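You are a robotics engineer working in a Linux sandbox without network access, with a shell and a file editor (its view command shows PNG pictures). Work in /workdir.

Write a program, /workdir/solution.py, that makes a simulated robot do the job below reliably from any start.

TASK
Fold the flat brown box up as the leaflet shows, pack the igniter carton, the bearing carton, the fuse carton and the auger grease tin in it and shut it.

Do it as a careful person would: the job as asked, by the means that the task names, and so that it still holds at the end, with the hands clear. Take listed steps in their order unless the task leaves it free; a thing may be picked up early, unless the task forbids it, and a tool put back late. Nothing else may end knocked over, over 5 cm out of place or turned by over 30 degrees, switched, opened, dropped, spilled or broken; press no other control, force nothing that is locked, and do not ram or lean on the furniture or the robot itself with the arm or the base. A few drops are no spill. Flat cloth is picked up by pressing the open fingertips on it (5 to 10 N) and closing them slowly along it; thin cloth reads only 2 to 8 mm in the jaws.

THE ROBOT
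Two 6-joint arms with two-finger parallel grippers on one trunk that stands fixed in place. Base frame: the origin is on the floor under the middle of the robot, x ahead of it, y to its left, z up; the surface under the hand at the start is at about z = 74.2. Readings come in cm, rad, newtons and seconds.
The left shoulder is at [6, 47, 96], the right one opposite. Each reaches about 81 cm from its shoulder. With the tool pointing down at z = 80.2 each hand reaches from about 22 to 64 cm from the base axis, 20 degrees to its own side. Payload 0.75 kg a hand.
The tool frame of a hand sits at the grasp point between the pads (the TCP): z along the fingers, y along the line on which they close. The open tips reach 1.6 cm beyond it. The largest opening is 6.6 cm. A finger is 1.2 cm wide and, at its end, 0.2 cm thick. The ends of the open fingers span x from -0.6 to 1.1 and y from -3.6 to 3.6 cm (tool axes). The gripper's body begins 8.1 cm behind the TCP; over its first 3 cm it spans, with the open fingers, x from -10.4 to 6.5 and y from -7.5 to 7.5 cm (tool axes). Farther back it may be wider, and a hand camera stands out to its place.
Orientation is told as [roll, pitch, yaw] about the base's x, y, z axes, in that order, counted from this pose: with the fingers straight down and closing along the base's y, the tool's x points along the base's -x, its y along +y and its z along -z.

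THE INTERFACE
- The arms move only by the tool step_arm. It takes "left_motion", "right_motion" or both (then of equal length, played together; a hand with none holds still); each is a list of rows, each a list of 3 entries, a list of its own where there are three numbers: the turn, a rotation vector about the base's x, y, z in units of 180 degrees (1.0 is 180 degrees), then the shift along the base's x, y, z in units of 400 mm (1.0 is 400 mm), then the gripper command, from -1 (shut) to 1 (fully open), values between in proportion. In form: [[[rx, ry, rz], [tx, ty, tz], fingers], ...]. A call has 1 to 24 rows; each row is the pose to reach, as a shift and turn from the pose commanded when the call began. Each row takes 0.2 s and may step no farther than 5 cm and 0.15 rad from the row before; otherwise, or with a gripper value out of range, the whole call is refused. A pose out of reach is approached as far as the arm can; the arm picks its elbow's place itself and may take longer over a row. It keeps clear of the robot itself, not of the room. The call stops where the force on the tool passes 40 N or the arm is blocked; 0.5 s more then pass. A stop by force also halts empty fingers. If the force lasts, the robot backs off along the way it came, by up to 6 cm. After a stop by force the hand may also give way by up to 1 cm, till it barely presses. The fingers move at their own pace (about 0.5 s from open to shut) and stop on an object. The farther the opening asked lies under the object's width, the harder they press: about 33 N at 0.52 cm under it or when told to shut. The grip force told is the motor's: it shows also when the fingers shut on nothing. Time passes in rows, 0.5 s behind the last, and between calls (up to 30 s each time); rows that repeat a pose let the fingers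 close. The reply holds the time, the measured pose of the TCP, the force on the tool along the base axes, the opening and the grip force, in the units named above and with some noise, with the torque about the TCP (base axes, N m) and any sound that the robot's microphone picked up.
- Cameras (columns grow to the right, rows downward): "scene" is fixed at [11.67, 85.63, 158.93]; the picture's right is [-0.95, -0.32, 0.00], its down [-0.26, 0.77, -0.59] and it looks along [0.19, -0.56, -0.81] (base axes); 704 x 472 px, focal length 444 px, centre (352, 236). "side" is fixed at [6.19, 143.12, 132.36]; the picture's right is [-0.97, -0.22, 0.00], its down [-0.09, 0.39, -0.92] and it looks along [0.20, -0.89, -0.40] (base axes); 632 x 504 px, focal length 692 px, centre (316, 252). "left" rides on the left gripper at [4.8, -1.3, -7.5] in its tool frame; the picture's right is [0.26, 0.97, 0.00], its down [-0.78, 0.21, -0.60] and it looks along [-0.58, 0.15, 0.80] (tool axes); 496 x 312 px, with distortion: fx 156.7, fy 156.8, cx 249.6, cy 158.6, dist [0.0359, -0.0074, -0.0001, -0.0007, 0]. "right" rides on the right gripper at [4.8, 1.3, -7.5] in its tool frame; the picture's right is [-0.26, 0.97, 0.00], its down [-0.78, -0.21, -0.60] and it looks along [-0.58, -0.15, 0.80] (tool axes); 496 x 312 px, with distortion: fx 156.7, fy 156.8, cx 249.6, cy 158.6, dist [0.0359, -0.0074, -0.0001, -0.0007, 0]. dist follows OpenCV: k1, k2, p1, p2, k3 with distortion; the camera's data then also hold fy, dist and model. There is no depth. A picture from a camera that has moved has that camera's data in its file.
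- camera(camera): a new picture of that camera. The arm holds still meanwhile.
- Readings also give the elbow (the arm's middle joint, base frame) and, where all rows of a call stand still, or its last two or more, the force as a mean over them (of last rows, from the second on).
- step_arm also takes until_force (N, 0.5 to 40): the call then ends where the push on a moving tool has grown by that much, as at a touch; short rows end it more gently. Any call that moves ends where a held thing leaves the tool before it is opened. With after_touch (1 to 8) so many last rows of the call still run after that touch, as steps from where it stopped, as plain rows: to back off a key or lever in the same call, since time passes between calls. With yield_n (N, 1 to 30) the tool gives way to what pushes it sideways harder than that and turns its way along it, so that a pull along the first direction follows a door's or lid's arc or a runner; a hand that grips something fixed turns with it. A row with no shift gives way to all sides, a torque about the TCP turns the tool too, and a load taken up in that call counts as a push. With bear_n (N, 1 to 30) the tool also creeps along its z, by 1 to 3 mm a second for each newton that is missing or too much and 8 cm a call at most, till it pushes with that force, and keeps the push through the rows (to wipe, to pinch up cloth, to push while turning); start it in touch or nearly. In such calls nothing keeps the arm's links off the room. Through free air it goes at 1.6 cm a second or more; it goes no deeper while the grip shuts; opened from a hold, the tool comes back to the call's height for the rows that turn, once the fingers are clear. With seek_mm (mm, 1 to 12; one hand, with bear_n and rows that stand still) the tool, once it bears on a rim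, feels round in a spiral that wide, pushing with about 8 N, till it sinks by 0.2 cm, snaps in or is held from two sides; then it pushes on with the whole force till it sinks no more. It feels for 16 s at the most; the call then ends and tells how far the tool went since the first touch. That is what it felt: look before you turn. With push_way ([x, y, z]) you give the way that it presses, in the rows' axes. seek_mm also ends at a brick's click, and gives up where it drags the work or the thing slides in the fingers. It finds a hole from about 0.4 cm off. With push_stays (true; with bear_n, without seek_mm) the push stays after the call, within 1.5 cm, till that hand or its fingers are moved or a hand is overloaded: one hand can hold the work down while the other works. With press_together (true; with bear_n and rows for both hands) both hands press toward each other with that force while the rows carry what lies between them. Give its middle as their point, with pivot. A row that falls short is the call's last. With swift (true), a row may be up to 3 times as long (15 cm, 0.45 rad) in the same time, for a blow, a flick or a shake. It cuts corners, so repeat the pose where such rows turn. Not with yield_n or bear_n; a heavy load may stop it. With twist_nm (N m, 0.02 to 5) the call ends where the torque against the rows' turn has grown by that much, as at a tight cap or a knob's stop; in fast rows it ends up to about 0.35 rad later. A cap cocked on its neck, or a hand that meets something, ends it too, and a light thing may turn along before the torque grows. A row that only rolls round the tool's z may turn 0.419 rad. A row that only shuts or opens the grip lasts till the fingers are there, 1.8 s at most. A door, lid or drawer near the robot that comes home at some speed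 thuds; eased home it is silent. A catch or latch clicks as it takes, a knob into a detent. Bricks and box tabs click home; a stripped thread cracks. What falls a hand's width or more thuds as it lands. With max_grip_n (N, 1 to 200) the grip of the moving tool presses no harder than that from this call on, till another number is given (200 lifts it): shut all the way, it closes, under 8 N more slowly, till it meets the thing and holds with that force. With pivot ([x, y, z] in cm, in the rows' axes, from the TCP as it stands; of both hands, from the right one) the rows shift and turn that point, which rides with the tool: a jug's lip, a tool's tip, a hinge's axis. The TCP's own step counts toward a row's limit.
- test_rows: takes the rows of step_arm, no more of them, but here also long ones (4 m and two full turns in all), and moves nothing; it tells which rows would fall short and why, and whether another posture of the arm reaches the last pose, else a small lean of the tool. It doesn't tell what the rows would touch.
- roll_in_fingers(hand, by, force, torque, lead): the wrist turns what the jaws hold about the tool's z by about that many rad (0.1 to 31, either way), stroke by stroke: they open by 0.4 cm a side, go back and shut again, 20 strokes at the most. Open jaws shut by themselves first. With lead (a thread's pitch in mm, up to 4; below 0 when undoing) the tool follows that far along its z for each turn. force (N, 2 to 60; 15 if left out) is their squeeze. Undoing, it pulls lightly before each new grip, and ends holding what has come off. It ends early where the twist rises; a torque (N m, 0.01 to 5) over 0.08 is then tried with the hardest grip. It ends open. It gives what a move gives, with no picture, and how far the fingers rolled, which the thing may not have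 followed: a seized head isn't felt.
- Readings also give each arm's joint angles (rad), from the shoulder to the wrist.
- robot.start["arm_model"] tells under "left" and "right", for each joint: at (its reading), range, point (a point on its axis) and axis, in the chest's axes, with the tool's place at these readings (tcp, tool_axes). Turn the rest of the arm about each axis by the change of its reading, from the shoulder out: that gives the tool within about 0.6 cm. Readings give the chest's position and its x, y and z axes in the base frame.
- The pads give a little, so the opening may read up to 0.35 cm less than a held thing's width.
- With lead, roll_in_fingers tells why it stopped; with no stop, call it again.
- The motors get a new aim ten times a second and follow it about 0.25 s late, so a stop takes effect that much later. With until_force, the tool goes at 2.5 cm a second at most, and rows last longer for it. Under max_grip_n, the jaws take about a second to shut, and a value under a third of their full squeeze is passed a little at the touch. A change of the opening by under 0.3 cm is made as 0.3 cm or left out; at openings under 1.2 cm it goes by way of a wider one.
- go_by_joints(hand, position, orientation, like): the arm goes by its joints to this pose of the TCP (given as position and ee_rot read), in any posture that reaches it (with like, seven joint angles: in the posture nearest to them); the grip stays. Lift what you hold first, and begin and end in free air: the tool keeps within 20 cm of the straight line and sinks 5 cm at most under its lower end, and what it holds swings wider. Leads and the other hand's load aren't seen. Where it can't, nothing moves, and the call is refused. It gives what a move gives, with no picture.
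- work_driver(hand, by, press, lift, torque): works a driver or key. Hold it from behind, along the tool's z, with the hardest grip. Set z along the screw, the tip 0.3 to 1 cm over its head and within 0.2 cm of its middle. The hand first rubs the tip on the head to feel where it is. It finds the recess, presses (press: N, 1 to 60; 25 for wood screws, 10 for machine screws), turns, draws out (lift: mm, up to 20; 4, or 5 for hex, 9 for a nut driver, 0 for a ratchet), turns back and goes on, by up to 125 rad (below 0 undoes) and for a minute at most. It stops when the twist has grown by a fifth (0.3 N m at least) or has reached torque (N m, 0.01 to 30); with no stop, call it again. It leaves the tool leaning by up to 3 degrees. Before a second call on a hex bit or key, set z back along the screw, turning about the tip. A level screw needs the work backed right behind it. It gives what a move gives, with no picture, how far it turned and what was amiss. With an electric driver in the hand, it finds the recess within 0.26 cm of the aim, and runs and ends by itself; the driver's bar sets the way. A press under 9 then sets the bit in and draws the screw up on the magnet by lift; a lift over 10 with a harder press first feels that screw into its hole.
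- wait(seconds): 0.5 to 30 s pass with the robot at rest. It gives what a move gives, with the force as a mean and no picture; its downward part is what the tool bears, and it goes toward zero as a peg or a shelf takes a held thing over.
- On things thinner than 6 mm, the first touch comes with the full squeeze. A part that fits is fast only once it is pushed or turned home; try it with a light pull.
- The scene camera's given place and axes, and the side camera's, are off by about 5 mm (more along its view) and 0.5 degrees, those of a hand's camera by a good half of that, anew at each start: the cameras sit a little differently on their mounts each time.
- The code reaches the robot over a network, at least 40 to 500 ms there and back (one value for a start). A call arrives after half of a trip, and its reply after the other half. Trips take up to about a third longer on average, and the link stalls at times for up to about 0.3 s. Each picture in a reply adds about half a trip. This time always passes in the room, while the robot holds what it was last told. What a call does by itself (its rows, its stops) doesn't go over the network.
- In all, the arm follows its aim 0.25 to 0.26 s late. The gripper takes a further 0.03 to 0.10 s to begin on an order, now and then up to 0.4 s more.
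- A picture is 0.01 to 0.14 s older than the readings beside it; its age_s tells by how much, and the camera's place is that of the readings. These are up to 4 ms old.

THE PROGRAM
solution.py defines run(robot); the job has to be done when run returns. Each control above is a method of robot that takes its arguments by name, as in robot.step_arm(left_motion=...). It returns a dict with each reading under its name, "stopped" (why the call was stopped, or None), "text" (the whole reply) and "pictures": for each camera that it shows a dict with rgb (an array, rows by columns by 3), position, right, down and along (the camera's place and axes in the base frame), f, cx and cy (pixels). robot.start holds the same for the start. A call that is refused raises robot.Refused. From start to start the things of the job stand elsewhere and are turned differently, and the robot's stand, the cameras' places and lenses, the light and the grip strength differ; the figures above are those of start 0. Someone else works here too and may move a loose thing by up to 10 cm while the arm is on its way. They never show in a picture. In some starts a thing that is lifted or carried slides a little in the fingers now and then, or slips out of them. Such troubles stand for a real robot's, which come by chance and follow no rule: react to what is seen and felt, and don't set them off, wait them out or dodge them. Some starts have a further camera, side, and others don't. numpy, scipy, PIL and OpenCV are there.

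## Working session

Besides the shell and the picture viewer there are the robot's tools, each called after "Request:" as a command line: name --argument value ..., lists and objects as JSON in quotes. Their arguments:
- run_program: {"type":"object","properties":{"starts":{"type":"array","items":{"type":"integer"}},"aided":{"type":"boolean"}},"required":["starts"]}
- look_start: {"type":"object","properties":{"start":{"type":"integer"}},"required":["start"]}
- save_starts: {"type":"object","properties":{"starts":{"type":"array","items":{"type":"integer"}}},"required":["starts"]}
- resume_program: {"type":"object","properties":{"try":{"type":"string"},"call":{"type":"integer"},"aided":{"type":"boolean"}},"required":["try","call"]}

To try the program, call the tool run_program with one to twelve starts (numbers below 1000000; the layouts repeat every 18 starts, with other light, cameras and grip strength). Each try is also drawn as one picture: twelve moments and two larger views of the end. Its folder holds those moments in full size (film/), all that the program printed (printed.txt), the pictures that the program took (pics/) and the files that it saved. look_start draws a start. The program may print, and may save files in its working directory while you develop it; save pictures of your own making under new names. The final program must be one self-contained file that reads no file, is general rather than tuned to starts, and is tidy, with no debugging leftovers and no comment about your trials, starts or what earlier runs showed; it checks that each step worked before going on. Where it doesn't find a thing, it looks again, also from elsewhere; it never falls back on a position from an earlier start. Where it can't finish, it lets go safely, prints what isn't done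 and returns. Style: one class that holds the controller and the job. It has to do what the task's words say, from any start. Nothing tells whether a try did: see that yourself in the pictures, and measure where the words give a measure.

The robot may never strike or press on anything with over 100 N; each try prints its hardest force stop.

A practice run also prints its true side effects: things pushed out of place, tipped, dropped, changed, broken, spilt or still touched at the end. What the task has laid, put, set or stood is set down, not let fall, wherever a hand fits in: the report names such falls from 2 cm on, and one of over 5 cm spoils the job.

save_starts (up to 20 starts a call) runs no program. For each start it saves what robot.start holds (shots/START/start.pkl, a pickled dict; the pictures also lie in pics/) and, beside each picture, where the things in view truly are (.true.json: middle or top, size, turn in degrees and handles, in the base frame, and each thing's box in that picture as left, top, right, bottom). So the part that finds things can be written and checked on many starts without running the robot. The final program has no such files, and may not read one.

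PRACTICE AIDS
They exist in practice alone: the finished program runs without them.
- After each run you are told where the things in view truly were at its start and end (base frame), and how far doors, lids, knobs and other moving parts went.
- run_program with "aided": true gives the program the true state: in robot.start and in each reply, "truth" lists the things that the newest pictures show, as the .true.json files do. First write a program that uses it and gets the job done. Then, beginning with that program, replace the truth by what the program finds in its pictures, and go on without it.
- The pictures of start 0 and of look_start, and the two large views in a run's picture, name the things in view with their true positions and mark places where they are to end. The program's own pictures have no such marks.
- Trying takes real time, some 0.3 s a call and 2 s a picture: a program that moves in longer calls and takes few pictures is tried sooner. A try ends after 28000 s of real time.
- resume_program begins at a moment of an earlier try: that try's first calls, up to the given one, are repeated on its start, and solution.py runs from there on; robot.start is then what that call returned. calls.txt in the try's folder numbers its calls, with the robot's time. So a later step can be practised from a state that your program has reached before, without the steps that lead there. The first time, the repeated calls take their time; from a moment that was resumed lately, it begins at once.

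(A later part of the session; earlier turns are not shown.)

```bash
cd /workdir && ls && wc -l src/*.py && cat shim.py && cat dev.py | head -150
```

```text
L.sh
__pycache__
build.py
cal0.py
cal1.py
cal2.py
chk.py
core.py
ctl.py
dev.py
dry.py
e1.py
ed.py
ev.pkl
ev.py
exp.py
fits.pkl
fr.py
full.py
gd.py
geo.py
goods.py
gs.py
gt.pkl
gt.py
gt2.pkl
gt2.py
job.py
lib.py
low.pkl
low.py
low2.py
low3.py
mont.py
ncc.py
ncc2.py
old
old_full.py
pairs.pkl
pic_of.py
pics
plot.py
pre_tidy.py
runs
safe_1.py
safe_2.py
safe_3.py
sd.py
shim.py
shots
showfit.py
sight.py
solution.py
src
src_071
src_076
src_078
start0
summ.py
sysid.py
t.py
t1.py
t2.py
t3.py
t4.py
t5.py
t6.py
t7.py
t8.py
t9.py
tx.py
vis0.py
wb.py
wb2.py
  153 src/0_head.py
  300 src/1_arms.py
  330 src/2_sight.py
  302 src/3_goods.py
  177 src/4_sides.py
  180 src/5_front.py
  196 src/6_lid.py
   56 src/9_tail.py
 1694 total
import sys; sys.path.insert(0,'/workdir')
from dev import *
def run(robot):
    Dev(robot).dev('auto').everything()
import pickle,time,traceback,sys,glob,json
from full import *
np.set_printoptions(precision=2,suppress=True,linewidth=200)
NAMES={'front':'front wall','rim':'wall top','inner':'inner wall','back':'back wall','lid':'lid','flap':'lid flap'}
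for a,b in(('far','right'),('near','left')): NAMES.update({a+' side':b+' side',a+' front ear':b+' front ear',a+' back ear':b+' back ear',a+' wing':b+' lid wing'})
SHORT=dict(zip(STATE,'x y yaw FW WT IW BW L LF fS fFE fBE fW nS nFE nBE nW'.split()))
class Dev(BoxPacker):
    def __init__(s,robot):
        if len(robot.start.get('pictures',{}))<3: robot.start['pictures']=pickle.load(open('/workdir/shots/4/start.pkl','rb'))['pictures']
        super().__init__(robot)
    def dev(s,resume=None):
        s.out=open('log.txt','w'); s.n=0; s.seen={}; s.shown={}; s.t0=time.time()
        s.done=[]
        if resume=='auto':
            resume=None; sig=np.r_[s.arms['left'].q,s.arms['right'].q]; best=.012
            for f in sorted(glob.glob('/workdir/runs/*/sig_*.json'))[::-1][:600]:
                d=np.abs(np.array(json.load(open(f)))-sig).max()
                if d<best-.0005: best=d; resume=(f.split('/')[-2],int(f.split('_')[-1][:-5]))
            s.log('resume',resume,best)
        if resume: s.__dict__.update(pickle.load(open('/workdir/runs/%s/state_%d.pkl'%resume,'rb')))
        if s.carrying is False: s.carrying=None
        s.note(s.reply); return s
    def save(s,tag=''):
        json.dump(np.r_[s.arms['left'].q,s.arms['right'].q].tolist(),open('sig_%d.json'%s.n,'w'))
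        pickle.dump({k:v for k,v in s.__dict__.items() if k not in('robot','out','reply','t0','shown','survey_views','plain','owner')},open('state_%d.pkl'%s.n,'wb')); s.log('==',tag,'saved',s.n,'clock',s.reply.get('clock'),'real',round(time.time()-s.t0))
    def log(s,*a): print(*a,file=s.out,flush=True)
    def note(s,r):
        for t in r.get('truth',[]): s.seen[t['name'].replace('flat brown box ','').replace('flat brown box','box')]=dict(t,n=s.n)
    def call(s,name,**k):
        r=super().call(name,**k); s.n+=1; s.note(r)
        extra=[l for l in r['text'].split('\n') if l and not l.startswith(("stops so","left_",'right_','chest','clock','left joints','right joints','picture','camera'))]
        print(s.n,name,sys._getframe(2).f_code.co_name,{h:(s.tipof(h).round(1).tolist(),s.arms[h].force.round().tolist(),s.arms[h].width) for h in HANDS},s.truths(),file=open('texts.txt','a'))
        if extra and name!='camera': s.log('   >>',s.n,' | '.join(extra)[:160])
        return r
    def tipof(s,h):
        a=s.arms[h]; p,R=s.true_pose(a); return s.axes.T@(p+R@a.touch-s.origin)
    def true_state(s):
        t=s.seen.get('box'); 
        if not t: return None
        yaw=t['yaw']
        for n,sg in(('front wall',-1),('back wall',1)):
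            if n in s.seen:
                y=np.degrees(np.arctan2(sg*s.seen[n]['axis'][1],sg*s.seen[n]['axis'][0]))
                if abs(y-yaw)<1: yaw=(y+yaw)/2; break
        return np.array([*t['centre'][:2],yaw]+[s.seen.get(NAMES[n],{}).get('now',0) for n in STATE[3:]])
    def truths(s):
        T=s.true_state()
        return '' if T is None else ' '.join(f'{SHORT[n]}={v:.3g}' for n,v in zip(STATE,T) if abs(v)>.9)+f" tilt={s.seen['box']['tilt']}"*(s.seen['box']['tilt']>0)
    def compare(s,views,tag=''):
        T=s.true_state(); o=[]
        for i,n in enumerate(STATE[3:],3):
            stale='?' if T is not None and s.seen.get(NAMES[n],{}).get('n',0)<s.n-4 else ''
            e=0 if T is None else s.box[i]-T[i]
            if abs(s.box[i]-s.shown.get(n,0))>3 or abs(e-s.shown.get(n+'e',0))>4 and not stale:
                o.append(f'{SHORT[n]}={s.box[i]:.0f}'+(f'~{s.doubt[i]:.0f}' if s.doubt[i]>2.5 else '')+(f'({T[i]:.0f}{stale})' if abs(e)>2.5 else '')); s.shown[n]=s.box[i]; s.shown[n+'e']=e
        s.log(f'#{s.n} {tag}',*s.box[:3].round(1),'' if T is None else 'e'+str((s.box[:3]-T[:3]).round(1)),f'q={s.borne_out(views):.2f}',*o)
    def fit(s,views,tune=False):
        before=s.box.copy(),s.doubt.copy(); ok=super().fit(views,tune); f=sys._getframe(1)
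        while f.f_code.co_name in('look','watch','fit','watch_lid'): f=f.f_back
        T=s.true_state(); e=np.zeros(3) if T is None else s.box[:3]-T[:3]; last=getattr(s,'last_e',e); s.last_e=e
        if f.f_code.co_name!='approach' or not ok or np.any(np.abs(e-last)>(.3,.3,1)) or np.abs(s.box-before[0])[3:].max()>6 or np.abs(s.box-before[0])[:2].max()>1: s.compare(views,f.f_code.co_name+('' if ok else ' BAD'))
        pickle.dump(([(v.camera.name,v.q,v.K,v.rgb.astype('u1')) for v in views],before,s.box,s.errors,s.true_state()),open(f'fit_{s.n}.pkl','wb'))
        return ok
    def play(s,aims,o):
        k=getattr(s,'fine',0)
        if not k: return super().play(aims,o)
        for i in range(0,len(aims),k): super().play(aims[i:i+k],o)
    def everything(s,last='shut'):
        names='prepare clear_the_table far_side near_side front_ears fold_front back_ears lid_up wings pack shut'.split()
        try:
            for n,(_,f) in list(zip(names,s.stages()))[:names.index(last)+1]:
                if n in s.done: continue
                f(); s.done.append(n); s.save(n)
        except Exception as e: s.log('FAILED',repr(e),[f'{f.name}:{f.lineno}' for f in traceback.extract_tb(e.__traceback__)[1:]]); s.log(s.truths())
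    def learn(s,arm,moved):
        print(s.n,arm.hand,round(s.true_pose(arm)[0][2]-s.true_pose(arm,arm.goal)[0][2],2),arm.force[2],file=open('free.txt','a'))
        super().learn(arm,moved)
    def still_there(s,hand,name):
        b=s.goods[name]; ok=super().still_there(hand,name)
        if not ok: s.log('   >> MISS',s.n,name,'z%.1f'%s.here(hand).p[2],b,s.goods[name],s.seen[name]['centre'] if name in s.seen else '')
        return ok
    def recover(s):
        t=sys.exc_info()[1]
        s.log('TROUBLE',s.n,str(t)[:90],[f'{f.name}:{f.lineno}' for f in traceback.extract_tb(t.__traceback__)[1:-1]],s.truths())
        if getattr(s,'strict',0): raise KeyError('strict')
        super().recover()
Trouble=RuntimeError
```

```bash
cd /workdir && cat src/0_head.py src/1_arms.py
```

```text
"""Folds a flat mailer box up, packs three cartons and a tin in it and shuts it.

The box is tracked as a hinged model of its panels, fitted to the card's edges in the pictures; the same fit
measures the errors of the cameras and the arms. Each step is planned in the box's frame, checked by a new
look and repeated if it did not work. A step that cannot be done raises RuntimeError.

Lengths are in cm, forces in N and angles in degrees, except for joint angles and rotation vectors (rad).
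The box's frame lies on the table under the middle of its floor: u runs from the near side wall to the far
one, and v from the front wall to the back wall, which carries the lid.
"""
import re
from contextlib import suppress
from types import SimpleNamespace

import cv2
import numpy as np
from scipy.linalg import block_diag

HANDS = ('left', 'right')
X, Y, Z = np.eye(3)

# The robot: the joints that move, their stiffness (N m/rad), the widest grip and how far out a wrist is taken.
JOINTS = [0, 1, 3, 4, 5, 6]
STIFFNESS = np.array([180., 280, 280, 60, 110, 20])
OPEN = 6.6
EASY_REACH, FULL_REACH = 55.5, 58
FIRM_PUSH = 10.5

# The table's height and hue (log of red, green and blue over green), and the card's thickness.
TABLE = 74.2
TABLE_TONE = np.array([-0.14, 0, 0.13])
CARD = 0.3

# Length, width and height of each thing to pack, and the length and width of its label or lid.
IGNITER, BEARING, FUSE, TIN = 'igniter carton', 'bearing carton', 'fuse carton', 'auger grease tin'
GOODS = {IGNITER: (11.0, 3.2, 2.2, 10.0, 2.7), BEARING: (4.6, 4.6, 2.0, 4.1, 3.6),
         FUSE: (6.2, 3.8, 2.0, 5.8, 3.2), TIN: (4.8, 4.8, 2.1, 4.8, 4.8)}
GOODS_GRIP = 9
LEANS = (0, 12, -12, 22, -22, 32, -32, 40, -40)

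# Where the box is brought to be packed and shut (x, y, yaw), and where each thing goes in it (u, v, yaw).
PACKING_PLACE = np.array([34., -5, -3])
SLOTS = {IGNITER: (-2.7, 4.6, 0), BEARING: (5.9, 3.7, 0), FUSE: (-3.5, -3, 0), TIN: (4, -3, 0)}


def vec(*a):
    return np.array(a, float)


def unit(v):
    return np.asarray(v, float) / np.linalg.norm(v)


def turn(vector):
    return cv2.Rodrigues(np.asarray(vector, float))[0]


def rotvec(R):
    return cv2.Rodrigues(R)[0].ravel()


def rot(axis, degrees):
    return turn(unit(axis) * np.radians(degrees))


def cs(degrees):
    return np.cos(np.radians(degrees)), np.sin(np.radians(degrees))


def tool(yaw, lean_y=0, lean_x=0):
    """Fingers down and turned by yaw, then swung to point toward +y, then toward +x."""
    return rot(Y, -lean_x) @ rot(X, lean_y) @ rot(Z, yaw) @ np.diag([-1., 1, -1])


def pose_way(p, R, grip=None, push=(0, 0, 0), touch=1.6 * Z):
    """A waypoint: the TCP's pose, the opening, and the push that the hand's point touch exerts."""
    return SimpleNamespace(p=p, R=R, grip=grip, push=vec(*push), touch=touch, q=None)


def changed(way, **values):
    return SimpleNamespace(**{**vars(way), **values})


def mirrored(half):
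    return half + [(-u, v) for u, v in half[::-1]]


def ring(corners, count):
    """So many points along each edge of a polygon."""
    return np.linspace(corners, np.roll(corners, 1, 0), count).reshape(-1, 2)


def inside(polygon, points):
    """How far each point lies inside a polygon."""
    return np.array([cv2.pointPolygonTest(np.float32(polygon), (float(p[0]), float(p[1])), True) for p in points])


def gap_between(a, b):
    return -max(inside(a, ring(b, 5)).max(), inside(b, ring(a, 5)).max())


def blank():
    """The blank's panels: name, parent, a point on the crease, the way out from it, and the outline."""
    panels = [
        ('floor', None, (0, 0), (0, 0), mirrored([(10.15, -9.15), (10.15, 9.15)])),
        ('front', 'floor', (0, -9.15), (0, -1), mirrored([(10.3, -14.05), (10.3, -9.15)])),
        ('rim', 'front', (0, -14.05), (0, -1), mirrored([(9.85, -14.73), (9.85, -14.05)])),
        ('inner', 'rim', (0, -14.73), (0, -1),
         mirrored([(3.8, -19.3), (4.05, -19.6), (7.25, -19.6), (7.5, -19.3), (9.53, -19.3), (9.85, -14.73)])),
        ('back', 'floor', (0, 9.15), (0, 1), mirrored([(10.3, 9.15), (10.3, 14.09)])),
        ('lid', 'back', (0, 14.09), (0, 1), mirrored([(9.67, 14.09), (9.67, 31.4)])),
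        ('flap', 'lid', (0, 31.4), (0, 1), mirrored([(9.1, 31.4), (8.1, 35.4)]))]
    for m, end in ((1, 'far '), (-1, 'near ')):
        for name, parent, crease, way, outline in (
                ('side', 'floor', (10.15, 0), (1, 0), [(10.15, -8.8), (15.08, -8.8), (15.08, 8.8), (10.15, 8.8)]),
                ('front ear', end + 'side', (0, -8.8), (0, -1),
                 [(10.45, -8.8), (10.45, -14.7), (13.85, -14.7), (14.87, -12.85), (14.87, -8.8)]),
                ('back ear', end + 'side', (0, 8.8), (0, 1),
                 [(10.45, 8.8), (14.87, 8.8), (14.87, 12.7), (13.85, 14.53), (10.45, 14.53)]),
                ('wing', 'lid', (9.67, 0), (1, 0),
                 [(9.67, 14.6), (11, 15.2), (12.5, 16.9), (13.8, 19.3), (13.8, 29.1), (9.67, 30.7)])):
            flip = vec(m, 1)
            panels.append((end + name, parent, flip * crease, flip * way, (flip * outline)[::m]))
    return panels


PANELS = blank()
STATE = ['x', 'y', 'yaw'] + [panel[0] for panel in PANELS[1:]]


class Part:
    """Controls both arms, keeps track of the box and the goods, and does the job."""

    def __init__(self, robot):
        self.robot = robot
        self.reply = robot.start
        self.arms = {hand: self.new_arm(hand) for hand in HANDS}
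        self.carrying, self.clicks = None, 0

        self.cameras = {}
        for name, picture in robot.start['pictures'].items():
            self.cameras[name] = self.new_camera(name, picture)
        self.error_doubt = np.diag(np.concatenate([camera.doubt for camera in self.cameras.values()]) ** 2)
        self.errors = np.zeros(len(self.error_doubt))

        outlines = [self.outline(np.array(panel[4], float)) for panel in PANELS]
        self.owner = np.concatenate([[i] * len(points) for i, points in enumerate(outlines)])
        self.plain = np.vstack(outlines)
        self.box, self.doubt, self.last_seen = np.zeros((3, len(STATE)))

        self.goods, self.stations = {}, {}
        self.table = self.leaflet = self.free_line = self.overbend = None
        self.table_edge = 23
class Part:
    # ---------------------------------------------------------------- arm model
    def new_arm(self, hand):
        """An arm's geometry, its measured errors (offset, shift, bias), and what it has been told (goal, aim)."""
        model = self.robot.start['arm_model'][hand]
        chest = np.array(self.robot.start['chest position'])
        u, _, vt = np.linalg.svd(np.array(model['tool_axes']).T)
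        arm = SimpleNamespace(
            hand=hand, zero=np.array(model['at'])[JOINTS], limits=np.array(model['range'])[JOINTS],
            points=np.array(model['point'])[JOINTS] + chest, axes=np.array([unit(model['axis'][j]) for j in JOINTS]),
            tcp=np.array(model['tcp']) + chest, tool=u @ vt, offset=np.zeros(6), shift=np.zeros(3),
            slack=np.zeros(6), bias=np.zeros(6), push=np.zeros(3), touch=np.zeros(3), grip=OPEN,
            doubt=np.diag(np.r_[[.5] * 3, [.02] * 3, np.radians([.15, .5, .4, .2, .2, .2])] ** 2))
        self.read(arm)
        p, R = self.forward(arm, arm.q)[:2]
        arm.aim, arm.goal = (p + Z, R), arm.q
        return arm

    def read(self, arm):
        arm.q = np.array(self.reply[arm.hand + '_joint angles'])[JOINTS]
        arm.force = np.array(self.reply[arm.hand + '_ft_force'])
        arm.width, arm.elbow = self.reply[arm.hand + '_grip_width'], np.array(self.reply[arm.hand + '_elbow'])

    def forward(self, arm, q):
        """Tool position, tool axes and Jacobian at these joint angles."""
        R, t, axes, points = np.eye(3), np.zeros(3), [], []
        for axis, point, angle in zip(arm.axes, arm.points, q - arm.zero):
            axes.append(R @ axis)
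            points.append(R @ point + t)
            Q = turn(axis * angle)
            t, R = t + R @ (point - Q @ point), R @ Q
        p = R @ arm.tcp + t
        return p, R @ arm.tool, np.vstack([np.cross(axes, p - np.array(points)).T, np.array(axes).T])

    def inverse(self, arm, p, R, q):
        """Joint angles near q for a tool pose, and what is left of the error in cm."""
        weight = vec(1, 1, 1, 20, 20, 20)
        for _ in range(80):
            P, Q, J = self.forward(arm, q)
            error = weight * np.r_[p - P, rotvec(R @ Q.T)]
            if np.abs(error).max() < 2e-3:
                break
            J = J * weight[:, None]
            step = np.linalg.solve(J.T @ J + 0.05 * np.eye(6), J.T @ error)
            q = q + step * min(1, 0.3 / np.abs(step).max())
        return q, np.abs(error).max()

    def true_pose(self, arm, q=None):
        """The tool's pose with the arm's measured errors taken into account."""
        p, R, _ = self.forward(arm, (arm.q if q is None else q) + arm.offset)
        return p + arm.shift, R

    def joints_for(self, arm, p, R, near=None):
        """Motor angles that put the real tool at a pose, or None; the last joint may fall a little short."""
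        if near is None:
            wrist = p - 20 * R[:, 2] - arm.points[1]
            seed = vec(np.arctan2(wrist[1], wrist[0]) * np.sign(arm.axes[0, 2]), 0.5, 1.2, 0, 1.4, 0)
            twist = self.forward(arm, seed)[1].T @ R
            seed[5] = np.arctan2(twist[1, 0], twist[0, 0]) * np.sign(arm.axes[5] @ arm.tool[:, 2])
        else:
            seed = near + arm.offset
        q, error = self.inverse(arm, p - arm.shift, R, seed)
        q = q - arm.offset
        if near is None:
            q[5] = (q[5] + np.pi) % (2 * np.pi) - np.pi
        held = np.clip(q, arm.limits[:, 0] + 0.03, arm.limits[:, 1] - 0.03)
        in_range = np.all(held[:5] == q[:5]) and abs(held[5] - q[5]) < 0.25
        return held if in_range and error < 0.05 and q[2] > 0.3 and q[4] > 0.12 else None

    def reaches(self, hand, way):
        return self.joints_for(self.arms[hand], way.p, way.R) is not None

    def stretch(self, hand, way):
        """How far out from its shoulder a waypoint takes an arm's wrist."""
        return np.hypot(*(way.p - 20 * way.R[:, 2] - self.arms[hand].points[1])[:2])

    def lag(self, arm, q):
        """How far the motors' aim has to lead the joints, for gravity and friction."""
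        p, R, _ = self.forward(arm, q)
        out = [np.hypot(*(p - back * R[:, 2] - arm.points[1])[:2]) for back in (20, 11)]
        load = 2.75 * np.sin(q[1] + 0.197) + 0.043 * out[0] + 0.093 * out[1]
        friction = vec(.15, .13 * load, .48, .18, .22, .17)
        return arm.bias + np.radians(vec(0, -.15 * load, -.3, 0, .1, 0) + arm.slack * friction)

    def learn(self, arm, moved):
        """Kalman update of the commanded pose and the joints' sag from a stop in free air."""
        aimed = self.inverse(arm, *arm.aim, arm.q)[0]
        _, R, J = self.forward(arm, aimed)
        J[3:] = R.T @ J[3:]
        H = np.hstack([-np.linalg.inv(J), np.eye(6)])
        noise = np.radians([.1, .25, .25, .2, .2, .2]) * np.where(moved, 1, [2, 6, 3, 2, 2, 2])
        P = arm.doubt + np.diag(np.r_[[.02] * 3, [.0005] * 3, np.radians([.05, .15, .15, .1, .1, .1])] ** 2)
        gain = P @ H.T @ np.linalg.inv(H @ P @ H.T + np.diag(noise ** 2))
        change = gain @ (aimed - arm.q - self.lag(arm, arm.q))
        arm.doubt = (np.eye(12) - gain @ H) @ P
        arm.aim = (arm.aim[0] + change[:3], arm.aim[1] @ turn(change[3:6]))
        arm.bias = arm.bias + change[6:]

    # ---------------------------------------------------------------- moving
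    def waypoint(self, point, R, grip=None, push=(0, 0, 0), touch=1.6 * Z):
        """The hand's point touch, by default that between its fingertips, at a point in the box's frame."""
        R = self.axes @ R
        return pose_way(self.origin + self.axes @ vec(*point) - R @ touch, R, grip, self.axes @ vec(*push), touch)

    def spot(self, point, R, side=None, width=0., grip=None, push=(0, 0, 0)):
        """A waypoint for the lowest corner of a fingertip; side names the finger by the way in which it lies."""
        y = 0 if side is None else np.sign(R[:, 1] @ side) * width / 2
        return self.waypoint(point, R, grip, push, vec(-0.6 * np.clip(R[2, 0] * 10, -1, 1), y, 1.6))

    def grasp(self, point, along, across, grip=None, push=(0, 0, 0)):
        """A waypoint by the way that the fingers point and the way that they close."""
        z = unit(along)
        y = unit(across - z * (across @ z))
        return self.waypoint(point, np.column_stack([np.cross(y, z), y, z]), grip, push)

    def here(self, hand, shift=(0, 0, 0), grip=None):
        """A waypoint at the hand's present goal, shifted along the base axes, with no push."""
        arm = self.arms[hand]
        p, R = self.true_pose(arm, arm.goal)
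        return pose_way(p + shift, R, grip, touch=arm.touch)

    def swung(self, arm, start, end, share):
        """Joint angles on the way from start to end, lifted where the fingertips or their load would dip."""
        points = np.array([(0, -3.3, 1.6), (0, 3.3, 1.6)]) if self.carrying is None else self.carrying
        q = start + share * (end - start)
        poses = [self.true_pose(arm, joints) for joints in (start, end, q)]
        *ends, now = (np.min(p[2] + points @ R[2]) for p, R in poses)
        (p, R), dip = poses[2], min(ends) - now
        lifted = self.joints_for(arm, p + dip * Z, R, q) if dip > 0.1 else None
        return q if lifted is None else lifted

    def plan(self, ways, step, swing):
        """Joint angles, grip, push and contact point of each hand for each row."""
        rows = {h: [] for h in ways}
        state = {h: (self.arms[h].goal, self.arms[h].grip, self.arms[h].push, self.arms[h].touch) for h in ways}
        for i in range(max(map(len, ways.values()))):
            ends = {h: way[min(i, len(way) - 1)] for h, way in ways.items()}
            starts = {h: self.true_pose(self.arms[h], state[h][0]) for h in ways}
            count = 1
            for h, end in ends.items():
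                angle = np.linalg.norm(rotvec(end.R @ starts[h][1].T))
                if end.q is not None:
                    angle = max(angle, np.abs(end.q - state[h][0]).max())
                count = max(count, int(max(np.linalg.norm(end.p - starts[h][0]) / step, angle / swing)) + 1)
            for h, end in ends.items():
                (q0, grip, push, touch), (p, R) = state[h], starts[h]
                q, w = q0, rotvec(end.R @ R.T)
                for f in np.arange(1, count + 1) / count:
                    if end.q is not None:
                        q = self.swung(self.arms[h], q0, end.q, f)
                    else:
                        Q = turn(w * f) @ R
                        tip = (1 - f) * (p + R @ end.touch) + f * (end.p + end.R @ end.touch)
                        q = self.joints_for(self.arms[h], tip - Q @ end.touch, Q, q)
                    if q is None:
                        raise RuntimeError(f'the {h} hand cannot reach {end.p.round(1)}')
                    rows[h].append((q, grip if end.grip is None else end.grip, push + f * (end.push - push), end.touch))
                state[h] = rows[h][-1]
        return rows

    def wind_up(self, arm):
        """How far each joint yields under the arm's push."""
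        _, R, J = self.forward(arm, arm.goal + arm.offset)
        return J.T @ np.r_[arm.push, np.cross(R @ arm.touch, arm.push)] / 100 / STIFFNESS

    def motor_angles(self, arm):
        """Where the motors have to aim for the arm to stand at its goal and exert its push."""
        return arm.goal + self.lag(arm, arm.goal) + self.wind_up(arm)

    def aim_for(self, arm, q, grip, push, touch):
        """The next row. Friction is made up for along a joint's motion, or along a firm push if it hardly moves."""
        step = q - arm.goal
        arm.goal, arm.grip, arm.push, arm.touch = q, grip, push, touch
        arm.slack = np.clip(arm.slack + step / 0.002, -1, 1)
        if np.linalg.norm(push) > FIRM_PUSH:
            arm.slack = np.where(np.abs(step) < 0.012, np.clip(self.wind_up(arm) / 0.005, -1, 1), arm.slack)
        return self.forward(arm, self.motor_angles(arm))[:2] + (grip,)

    def move(self, left=None, right=None, step=3., swing=0.12, dwell=1, free=(), **options):
        """Play waypoints on one or both hands. Hands named in free end in free air."""
        ways = {h: w if isinstance(w, list) else [w] for h, w in zip(HANDS, (left, right)) if w is not None}
        plan = self.plan(ways, step, swing)
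        arms = [self.arms[h] for h in ways]
        before = [arm.q for arm in arms]
        aims = [[self.aim_for(arm, *row) for row in plan[arm.hand] + plan[arm.hand][-1:] * dwell] for arm in arms]
        self.play([dict(zip(ways, row)) for row in zip(*aims)], options)
        for arm, q in zip(arms, before):
            if arm.hand in free:
                if self.true_pose(arm)[0][2] > self.true_pose(arm, arm.goal)[0][2] + 0.9 and arm.force[2] > 12:
                    self.give_up(arms, f'the {arm.hand} hand has come down on something')
                self.learn(arm, (np.abs(arm.slack) > 0.99) & ((arm.q - q) * arm.slack > 0.004))
                arm.goal = arm.q

    def rows_for(self, aims):
        """One call's rows, each with the number of aims done by then; long steps between aims are split."""
        rows, last = [], {h: self.arms[h].aim for h in aims[0]}
        for i, row in enumerate(aims):
            gaps = {h: (row[h][0] - p, rotvec(row[h][1] @ R.T)) for h, (p, R, *_) in last.items()}
            count = 1 + int(max(max(np.linalg.norm(d) / 4.9, np.linalg.norm(w) / 0.147) for d, w in gaps.values()))
            for f in np.arange(1, count + 1) / count:
                between = {h: (last[h][0] + f * d, turn(f * w) @ last[h][1], row[h][2]) for h, (d, w) in gaps.items()}
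                rows.append((i + int(f == 1), between))
            last = row
        return rows[:24]

    def encoded(self, arm, p, R, grip):
        """A row in the units of step_arm."""
        return [(rotvec(R @ arm.aim[1].T) / np.pi).tolist(), ((p - arm.aim[0]) / 40).tolist(),
                float(np.clip(2 * grip / OPEN - 1, -1, 1))]

    def give_up(self, arms, why):
        """Take the arms' goals back to where they stand, and end the step."""
        for arm in arms:
            arm.goal, arm.push = arm.q, np.zeros(3)
        raise RuntimeError(why)

    def play(self, aims, options):
        """Send aims to the motors. Card that merely shifts between the jaws doesn't end the motion."""
        while aims:
            rows, arms = self.rows_for(aims), [self.arms[h] for h in aims[0]]
            motions = {arm.hand + '_motion': [self.encoded(arm, *row[arm.hand]) for _, row in rows] for arm in arms}
            text = self.call('step_arm', **motions, **options)['text']
            if self.reply['stopped']:
                for arm in self.arms.values():
                    arm.aim = self.forward(arm, arm.q)[:2]
                    arm.doubt[:6, :6] += np.diag([.05] * 3 + [.0001] * 3)
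                slipped = re.search(r'stopped in row (\d+).*held thing left', text)
                if not slipped or self.carrying is not None:
                    self.give_up(self.arms.values(), self.reply['stopped'])
                idle = {h: (*self.forward(arm, self.motor_angles(arm))[:2], arm.grip) for h, arm in self.arms.items()}
                aims = [{**idle, **row} for row in aims[max(0, rows[int(slipped[1]) - 1][0] - 1):]]
                continue
            short = re.findall(r'short by ([\d.]+) cm and ([\d.]+) rad', text)
            for arm in arms:
                arm.aim = rows[-1][1][arm.hand][:2]
                arm.doubt[:6, :6] += bool(short) * np.diag([1.] * 3 + [.001] * 3)
            allowed = 1.5 + max(np.linalg.norm(arm.push) for arm in arms) / 10
            if any(float(cm) + 15 * float(rad) > allowed for cm, rad in short):
                self.give_up(arms, 'a hand fell short of its aim')
            aims = aims[rows[-1][0]:]

    def call(self, name, **arguments):
        """Use one of the robot's controls, and take in the readings and the clicks heard."""
        self.reply = getattr(self.robot, name)(**arguments)
        self.clicks += str(self.reply.get('heard')).count('click')
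        if 'left_joint angles' in self.reply:
            for arm in self.arms.values():
                self.read(arm)
        return self.reply

    def raised(self, way, rise, grip=None):
        return changed(way, p=way.p + rise * Z, push=np.zeros(3), grip=grip, q=None)

    def travel(self, left=None, right=None, height=9., **options):
        """Rise till the fingertips are height over the table, swing over and sink to the waypoints."""
        ways = {}
        for hand, way in zip(HANDS, (left, right)):
            if way is not None:
                now, level = self.here(hand), TABLE + height + 1.6
                over = self.raised(way, max(0, level - way.p[2]), way.grip)
                over.q = self.joints_for(self.arms[hand], over.p, over.R)
                if over.q is None:
                    raise RuntimeError(f'the {hand} hand cannot reach {over.p.round(1)}')
                ways[hand] = [self.raised(now, max(0, level - now.p[2])), over, way]
        self.move(**ways, step=4, swing=0.14, free=list(ways), **options)

    def approach(self, ways, gaps=(4, 1.5, 0.6), height=9., **options):
        """Come to just over the waypoints that ways() gives, with a look on the way, in stages that mend the aim."""
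        for _ in range(4):
            before = ways()
            self.travel(**{h: self.raised(w, gaps[0], w.grip) for h, w in before.items()}, height=height, **options)
            self.look(glance=True)
            if all(np.linalg.norm(w.p - before[h].p) < 1.2 for h, w in ways().items()):
                break
        for gap in gaps[1:]:
            self.move(**{h: self.raised(w, gap) for h, w in ways().items()}, free=list(before))

    def tip(self, hand):
        """Where a hand's point of contact is, in the box's frame."""
        p, R = self.true_pose(self.arms[hand])
        return self.axes.T @ (p + R @ self.arms[hand].touch - self.origin)

    def anchored(self, hand, way):
        """A waypoint's posture and push, at the place where the hand has come to rest."""
        return changed(way, p=self.origin + self.axes @ self.tip(hand) - way.R @ way.touch - 0.03 * Z)

    def bear(self, **ways):
        """Set fingertips down softly, then push as the waypoints say from where they came to rest."""
        self.move(**{h: changed(w, push=6 * unit(w.push)) for h, w in ways.items()})
        self.move(**{h: self.anchored(h, w) for h, w in ways.items()})

    def back_off(self):
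        """Let go and lift both hands clear, each leaning away from the other."""
        for hand in HANDS:
            with suppress(RuntimeError):
                grips = None, None, min(OPEN, self.arms[hand].width + 1.5)
                self.move(**{hand: [self.here(hand, 0.3 * Z, grip) for grip in grips]}, dwell=3)
        for hand, aside in zip(HANDS, (Y, -Y)):
            with suppress(RuntimeError):
                self.move(**{hand: self.here(hand, 2 * Z + aside - 6 * self.here(hand).R[:, 2])}, dwell=3)
```

```bash
cd /workdir && cat src/2_sight.py
```

```text
class Part:
    # ---------------------------------------------------------------- cameras
    def new_camera(self, name, picture):
        """A camera's mount, and which of the errors to be measured are its own and its arm's."""
        arm = self.arms.get(name)
        p, R = self.forward(arm, arm.q)[:2] if arm else (np.zeros(3), np.eye(3))
        u, _, vt = np.linalg.svd(np.column_stack([picture[k] for k in ('right', 'down', 'along')]))
        doubt = np.r_[[.7] * 3, np.radians([.6] * 3)]
        if arm:
            doubt = np.r_[doubt / 2, [.15] * 3, np.radians([1.5, 1, 1, 3, 2, 3])]
        first = sum(len(camera.doubt) for camera in self.cameras.values())
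        return SimpleNamespace(name=name, arm=arm, place=R.T @ (picture['position'] - p), axes=R.T @ u @ vt,
                               doubt=doubt, errors=first + np.arange(len(doubt)), gains=np.ones(3))

    def balance(self, name, picture):
        """Take a camera's colour cast out, by the blue of the table."""
        view = self.new_view(name, picture)
        rgb = self.from_above(view, view.rgb, (45, 8), 24, 0, 0.5)[0]
        tones = np.log(rgb[rgb.max(2) > 70] + 8)
        if len(tones) > 300:
            warmth = tones[:, 0] - tones[:, 2]
            table = np.median((tones - tones[:, 1:2])[warmth < np.percentile(warmth, 4) + 0.12], 0)
            view.camera.gains = np.exp(np.clip(TABLE_TONE - table, -0.1, 0.1))

    def new_view(self, name, picture):
        """A picture without distortion. Its sign is 1 on card, -1 off it and 0 where that can't be told."""
        K = np.array([[picture['f'], 0, picture['cx'] - .5],
                      [0, picture.get('fy', picture['f']), picture['cy'] - .5], Z])
        camera = self.cameras[name]
        rgb = (picture['rgb'] * camera.gains).astype(np.float32)
        if 'dist' in picture:
            rgb = cv2.undistort(rgb, K, np.array(picture['dist'], float))
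        rgb = cv2.GaussianBlur(rgb, (0, 0), 0.8)
        red, green, blue = np.log(rgb + 8).transpose(2, 0, 1)
        a, b, light = red - green, green - blue, rgb.max(2)
        card = (light > 40) & (b > 0.13) & (b < 0.8) & (a > 0.03) & (a < b + 0.1)
        other = ~card & (a + b < 0.2) & (light > np.where(a + b < -0.12, 45, 85))
        view = SimpleNamespace(camera=camera, q=camera.arm.q if camera.arm else None, K=K, rgb=rgb, nudge=np.zeros(6),
                               warmth=rgb[..., 0] - rgb[..., 2], sign=card.astype(np.float32) - other)
        for arm in () if camera.arm else self.arms.values():
            p, R = self.true_pose(arm)
            joints = [arm.points[1], arm.elbow, p - 20 * R[:, 2], p - 13 * R[:, 2]]
            links = np.vstack([np.linspace(a, b, 15) for a, b in zip(joints, joints[1:])])
            for pixel, depth in zip(*self.project(view, links)):
                if depth > 15:
                    cv2.circle(view.sign, pixel.astype(int).tolist(), int(4.2 * K[0, 0] / depth), 0, -1)
        return view

    def views(self, *names):
        """New pictures from the named cameras, or from all."""
        return [self.new_view(name, self.call('camera', camera=name)['pictures'][name])
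                for name in names or self.cameras]

    def view_pose(self, view, change=0):
        """Where a picture was taken from, with the measured errors taken into account."""
        camera, error = view.camera, self.errors[view.camera.errors] + change
        p, R = camera.place + error[:3], turn(error[3:6]) @ camera.axes
        if camera.arm:
            P, Q, _ = self.forward(camera.arm, view.q + error[9:])
            p, R = P + error[6:9] + Q @ p, Q @ R
        return p + R @ view.nudge[:3], R @ turn(view.nudge[3:])

    def project(self, view, points, pose=None):
        """The pixels and depths of points in the room."""
        p, R = pose or self.view_pose(view)
        seen = (points - p) @ R @ view.K.T
        return seen[..., :2] / np.maximum(seen[..., 2:], 0.5), seen[..., 2]

    def from_above(self, view, image, centre, half, height, cell):
        """What a picture shows on a level square about centre, and where each cell of it is."""
        steps = np.arange(-half, half + cell / 2, cell)
        x, y = np.meshgrid(centre[0] + steps, centre[1] + steps)
        pixels, depth = self.project(view, np.dstack([x, y, np.full_like(x, TABLE + height)]))
        pixels[depth < 1] = -9
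        return cv2.remap(image, pixels.astype(np.float32), None, cv2.INTER_LINEAR), np.dstack([x, y])

    # ---------------------------------------------------------------- the box's model
    @property
    def origin(self):
        return vec(*self.box[:2], TABLE)

    @property
    def axes(self):
        return rot(Z, self.box[2])

    def angle(self, name):
        return self.box[STATE.index(name)]

    def expect(self, name, value, doubt):
        """Tell the next fit where a crease should be by now; no doubt means that it is fixed."""
        self.box[STATE.index(name)], self.doubt[STATE.index(name)] = value, doubt

    def outline(self, corners):
        """Points along a panel's edges: u, v, the edge's direction and whether it is clear of the corners."""
        points = []
        for a, b in zip(corners, np.roll(corners, -1, 0)):
            steps = np.linspace(0, 1, int(np.linalg.norm(b - a) / 0.55) + 2)[:-1]
            points += [(*(a + s * (b - a)), *unit(b - a), s > 0) for s in steps]
        return np.array(points)

    def shape(self, box):
        """Where the edge points of all panels are in the room, and their panels' axes."""
        frames = {'floor': (rot(Z, box[2]), vec(box[0], box[1], TABLE + CARD / 2))}
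        for (name, parent, crease, way, _), angle in zip(PANELS[1:], box[3:]):
            (R, t), Q, crease = frames[parent], rot(vec(way[1], -way[0], 0), angle), vec(*crease, 0)
            frames[name] = R @ Q, t + R @ (crease - Q @ crease)
        R, t = (np.array(part)[self.owner] for part in zip(*frames.values()))
        return t + R[:, :, 0] * self.plain[:, :1] + R[:, :, 1] * self.plain[:, 1:2], R

    def silhouette(self, view, points, R, pose=None):
        pixels, depth = self.project(view, points[:, None] + vec(-.5, .5)[:, None] * CARD * R[:, None, :, 2], pose)
        mask = np.zeros(view.sign.shape, np.uint8)
        pixels, ahead = np.round(pixels * 4).astype(np.int32), depth.min(1) > 0.5
        for i in range(len(PANELS)):
            corners = pixels[ahead & (self.owner == i)].reshape(-1, 2)
            if len(corners):
                cv2.fillConvexPoly(mask, cv2.convexHull(corners), 1, shift=2)
        return mask

    def edges(self, view, points, R, reach):
        """Match the model's silhouette to card edges within reach pixels.

        Gives the matched points' numbers, their offsets to the card's face, and slopes whose product with
        a point in the camera's axes is its distance from its edge in pixels. Notes in the view which points
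        the picture bears out (1) or gainsays (-1)."""
        pose = self.view_pose(view)
        along = R[:, :, 0] * self.plain[:, 2:3] + R[:, :, 1] * self.plain[:, 3:4]
        out = np.cross(along, points - pose[0])
        out *= np.sign(np.sum(out * np.cross(along, R[:, :, 2]), 1))[:, None]
        face = CARD / 2 * np.sign(np.sum(out * R[:, :, 2], 1))[:, None] * R[:, :, 2]
        pixels, depth = self.project(view, points + face, pose)
        normal = (out @ pose[1])[:, :2]
        normal /= np.linalg.norm(normal, axis=1, keepdims=True) + 1e-9

        def profile(image, steps, border=0):
            at = (pixels[:, None] + steps[:, None] * normal[:, None]).astype(np.float32)
            return cv2.remap(image, at, None, cv2.INTER_LINEAR, borderValue=border)

        covered = profile(self.silhouette(view, points, R, pose), vec(-4, 2, 4, 6), 1)
        exposed = covered[:, 1:].max(1) == 0
        exposed &= (depth > 3) & (self.plain[:, 4] > 0)
        steps = np.arange(-reach - 4, reach + 4.1, 0.5)
        warmth, sign = profile(view.warmth, steps), profile(view.sign, steps)
        within, beyond = profile(view.sign, vec(-3, 3)).T
        verdict = np.where(within * beyond < -0.8, np.sign(within), -1. * (within * beyond > 0.8))
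        view.verdict = exposed * covered[:, 0] * verdict
        ray = points - pose[0]
        behind = pose[0][0] + ray[:, 0] * (pose[0][2] - TABLE) / np.maximum(-ray[:, 2], 1)
        view.verdict[(behind < self.table_edge + 1.5) & (beyond > 0)] = 0
        drop = warmth[:, 7:-9] - warmth[:, 9:-7]
        peak = np.zeros(drop.shape, bool)
        peak[:, 1:-1] = (drop[:, 1:-1] >= drop[:, :-2]) & (drop[:, 1:-1] > drop[:, 2:])
        peak &= (sign[:, 3:-13] > .9) & (sign[:, 14:-2] < -.9) & (sign[:, 16:] < -.9)
        score = drop * peak / (1 + (steps[8:-8] / reach) ** 2)
        which = np.flatnonzero(exposed & (score.max(1) > 3))
        best = score[which].argmax(1)
        before, top, after = (drop[which, best + k] for k in (-1, 0, 1))
        offset = steps[8:-8][best] + (before - after) / (before - 2 * top + after) / 4 - 0.15
        found = pixels[which] + offset[:, None] * normal[which]
        lines = np.column_stack([normal[which], -np.sum(normal[which] * found, 1)])
        return which, face[which], lines @ view.K / depth[which, None]

    def adjust(self, views, expected, reaches, tune):
        """Fit the box's state, and with tune the cameras' and arms' errors too, to the edges in views."""
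        free = np.flatnonzero(self.doubt)
        tuned = slice(len(free), len(free) + len(self.errors))
        firmness = block_diag(np.diag(self.doubt[free] ** -2), np.linalg.inv(self.error_doubt),
                              *[np.diag(np.r_[[.06] * 3, [.002] * 3] ** -2)] * len(views))
        prior = np.r_[expected[free], self.errors, np.zeros(6 * len(views))]
        for reach in reaches:
            points, R = self.shape(self.box)
            moves = np.array([self.shape(self.box + .01 * e)[0] - points for e in np.eye(len(STATE))[free]]) / .01
            rows, gaps = [], []
            for i, view in enumerate(views):
                which, face, slopes = self.edges(view, points, R, reach)
                p, Q = self.view_pose(view)
                seen = (points[which] + face - p) @ Q
                J, twist = np.zeros((len(which), len(prior))), -np.hstack([slopes, np.cross(seen, slopes)])
                J[:, :len(free)] = np.sum(moves[:, which] * (slopes @ Q.T), 2).T
                for k, change in zip(view.camera.errors, 1e-4 * np.eye(len(view.camera.errors))) if tune else ():
                    moved, turned = self.view_pose(view, change)
                    J[:, tuned.start + k] = twist @ np.r_[(moved - p) @ Q, rotvec(Q.T @ turned)] / 1e-4
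                J[:, tuned.stop + 6 * i:][:, :6] = twist
                rows.append(J)
                gaps.append(np.sum(slopes * seen, 1))
            J, gap = np.vstack(rows), np.concatenate(gaps)
            now = np.concatenate([self.box[free], self.errors] + [view.nudge for view in views])
            step = np.zeros(len(now))
            for scale in reach / vec(2, 4, 6, 6):
                weight = 0.25 / (scale ** 2 + (gap + J @ step) ** 2)
                spread = np.linalg.inv((J.T * weight) @ J + firmness)
                step = -spread @ (J.T @ (weight * gap) + firmness @ (now - prior))
            now += step
            self.box[free], self.errors = now[:len(free)], now[tuned]
            for view, nudge in zip(views, now[tuned.stop:].reshape(-1, 6)):
                view.nudge = nudge
        self.doubt[free] = np.sqrt(np.diag(spread))[:len(free)]
        self.set_errors(self.errors, (spread + spread.T)[tuned, tuned] / 2)

    def set_errors(self, errors, doubt):
        self.errors, self.error_doubt = errors, doubt
        for hand, arm in self.arms.items():
            arm.shift, arm.offset = np.split(errors[self.cameras[hand].errors[6:]], [3])

    def slide_into_place(self, views, expected):
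        """Search about a state in coarse steps for the silhouette that covers most card and least else."""
        poses = [self.view_pose(view) for view in views]
        free = np.flatnonzero(self.doubt > np.r_[.7, .7, [3] * (len(STATE) - 2)])

        def rated(box):
            points, R = self.shape(box)
            cover = sum(cv2.sumElems(v.sign * self.silhouette(v, points, R, pose))[0] for v, pose in zip(views, poses))
            surprise = np.sum(((box - expected)[free] / self.doubt[free]) ** 2)
            return SimpleNamespace(worth=cover - 40 * surprise, box=box, expected=expected)

        ways = list(np.diag(self.doubt)[free])
        for a, b in (('back', 'lid'), ('front', 'inner')):
            if STATE.index(a) in free and STATE.index(b) in free:
                ways.append(self.doubt[STATE.index(a)] * (np.equal(STATE, a) - 1.25 * np.equal(STATE, b)))
        best = rated(expected.copy())
        for size in (1, 1, .5, .5, .25, .25, .12, .12):
            for way in ways:
                nearby = [rated(best.box + size * k * way) for k in (-2, -1, 1, 2)]
                best = max([best] + nearby, key=lambda state: state.worth)
        return best

    def borne_out(self, views):
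        """The share of the silhouette that the pictures confirm."""
        verdicts = np.array([view.verdict for view in views])
        return np.sum(verdicts > 0) / (np.sum(verdicts != 0) + 3)

    def fit(self, views, tune=False):
        """Bring the box's state up to date. It may be as expected or as last seen, and it may have been moved."""
        expected, doubt, errors = self.box.copy(), self.doubt.copy(), (self.errors, self.error_doubt)
        doubt[3:] = np.where(doubt[3:] > 0, np.hypot(doubt[3:], 2), 0)
        unchanged = np.where((doubt > 3) & (np.abs(self.last_seen - expected) > 15), self.last_seen, expected)
        unchanged[:3] = expected[:3]
        for off in (vec(1, 1, 3), vec(5, 5, 12)):
            self.doubt = np.r_[np.maximum(doubt[:3], off), doubt[3:]]
            best = self.slide_into_place(views, expected)
            if np.any(unchanged != expected):
                other = self.slide_into_place(views, unchanged)
                best = other if other.worth > best.worth + 60 else best
            self.box = best.box
            self.adjust(views, best.expected, (12, 8, 5, 3, 3), tune)
            if self.borne_out(views) > 0.7:
                self.last_seen = self.box.copy()
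                return True
            self.set_errors(*errors)
            for view in views:
                view.nudge = np.zeros(6)
        self.box, self.doubt = expected, doubt
        return False

    def find_blank(self, views):
        """Search the whole table for the flat blank, and take a first measure of the arms' errors on it."""
        signs, places = zip(*(self.from_above(view, view.sign, (40, 20), 60, CARD, 1.) for view in views))
        best, errors = (-np.inf,), (self.errors, self.error_doubt)
        for yaw in range(-180, 180, 4):
            pattern = np.zeros((81, 81), np.float32)
            for panel in PANELS:
                cv2.fillPoly(pattern, [np.round(np.array(panel[4]) @ rot(Z, yaw)[:2, :2].T + 40).astype(np.int32)], 1)
            pattern = 1.5 * pattern - 0.5 * cv2.dilate(pattern, np.ones((7, 7)))
            scores = cv2.filter2D(sum(signs), -1, pattern, borderType=cv2.BORDER_CONSTANT)
            _, score, _, (column, row) = cv2.minMaxLoc(scores)
            best = max(best, (score, *places[0][row, column], yaw))
        self.box[:3], self.doubt[:3] = best[1:], (4, 4, 8)
        self.adjust(views, self.box.copy(), (26, 22, 18, 14, 10, 7, 5, 3, 3), True)
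        if self.borne_out(views) > 0.7:
            return True
        self.set_errors(*errors)
        return False

    # ---------------------------------------------------------------- seeing the goods and the table
    def sightings(self, view, name, centre, half, rise):
        """Misfit, x, y and yaw of the tin's green lid, or of a label told by its brightness or the colour round it."""
        height, size, cell = GOODS[name][2], GOODS[name][3:], 0.12
        rgb, places = self.from_above(view, view.rgb, centre, half, rise + height, cell)
        red, green, blue = rgb.transpose(2, 0, 1) + 8
        image = green - np.maximum(red, blue) if name == TIN else rgb.min(2)
        image = cv2.morphologyEx(image, cv2.MORPH_CLOSE, np.ones((5, 5)))
        masks = [(image > level, 1.1) for level in (range(12, 70, 6) if name == TIN else range(90, 250, 10))]
        if name != TIN:
            tint = {IGNITER: red / green, BEARING: blue / red, FUSE: green / blue}[name]
            masks += [((tint < level) & (green > 30), 0.9) for level in np.geomspace(1.08, 1.55, 12)]

        def is_label(middle, sides, yaw):
            boxes = (cv2.boxPoints((middle, np.add(sides, margin / cell), yaw)) for margin in (0.36, -0.6))
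            rim, label = (tuple(ring(box, 12).round().astype(int).clip(0, len(rgb) - 1).T[::-1]) for box in boxes)
            (r, g, b), white = np.median(rgb[rim], 0), np.median(rgb[label], 0)
            hue = {IGNITER: r > 1.12 * g, BEARING: b > max(1.04 * r, g), FUSE: g > 1.1 * b and 0.8 * g < r < 1.3 * g}
            return (hue[name] and max(r, g, b) > 55 and white.min() > max(90, 0.7 * white.max(), min(r, g, b) + 10)
                    and np.percentile(tint[rim], 60) > 1.04 * np.median(tint[label]))

        for mask, most in masks:
            for contour in cv2.findContours(mask.astype(np.uint8), cv2.RETR_LIST, cv2.CHAIN_APPROX_NONE)[0]:
                middle, sides, yaw = cv2.minAreaRect(contour)
                if min(sides) * cell < 1.5:
                    continue
                full = (cv2.contourArea(contour) + cv2.contourArea(cv2.convexHull(contour))) / 2 / np.prod(sides)
                misfit = np.abs(np.sort(sides)[::-1] * cell - size).sum()
                misfit += 4 * abs(full - (0.785 if name == TIN else 0.95))
                if misfit < most and (name == TIN or is_label(middle, sides, yaw)):
                    yield (misfit, *(places[0, 0] + cell * np.array(middle)), yaw + 90 * (sides[1] > sides[0]))

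    def find_good(self, views, name, centre, half, rise=0.):
        """Where a thing lies (x, y, yaw) by the view that shows it best, or None."""
        found = [(misfit + np.linalg.norm(self.view_pose(view)[0] - (x, y, TABLE)) / 40, x, y, yaw)
                 for view in views for misfit, x, y, yaw in self.sightings(view, name, centre, half, rise)]
        return np.array(min(found)[1:]) if found else None

    def map_table(self, views):
        """Note the outlines of the table's top and of the leaflet's foot."""
        top, paper = 0, 0
        for view in views:
            rgb, places = self.from_above(view, view.rgb, (45, 0), 60, 0, 0.5)
            red, green, blue = rgb.transpose(2, 0, 1)
            top += 1 * ((blue > 1.08 * red) & (blue > 1.02 * green) & (blue > 60))
            paper += 1 * ((red > 0.97 * blue) & (red < 1.3 * blue) & (red > 120))

        def hull(mask):
            mask = cv2.morphologyEx(mask.astype(np.uint8), cv2.MORPH_OPEN, np.ones((7, 7)))
            contours = cv2.findContours(mask, cv2.RETR_EXTERNAL, cv2.CHAIN_APPROX_SIMPLE)[0]
            column, row = cv2.convexHull(max(contours, key=cv2.contourArea, default=np.int32([[[-1, -1]]])))[:, 0].T
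            return places[row, column].astype(np.float32)

        self.table = hull(top > 1)
        self.table_edge = self.table[:, 0].min()
        self.leaflet = hull((paper > top) & (places[..., 0] > 42) & (places[..., 1] > -20) & (places[..., 1] < 55))
```

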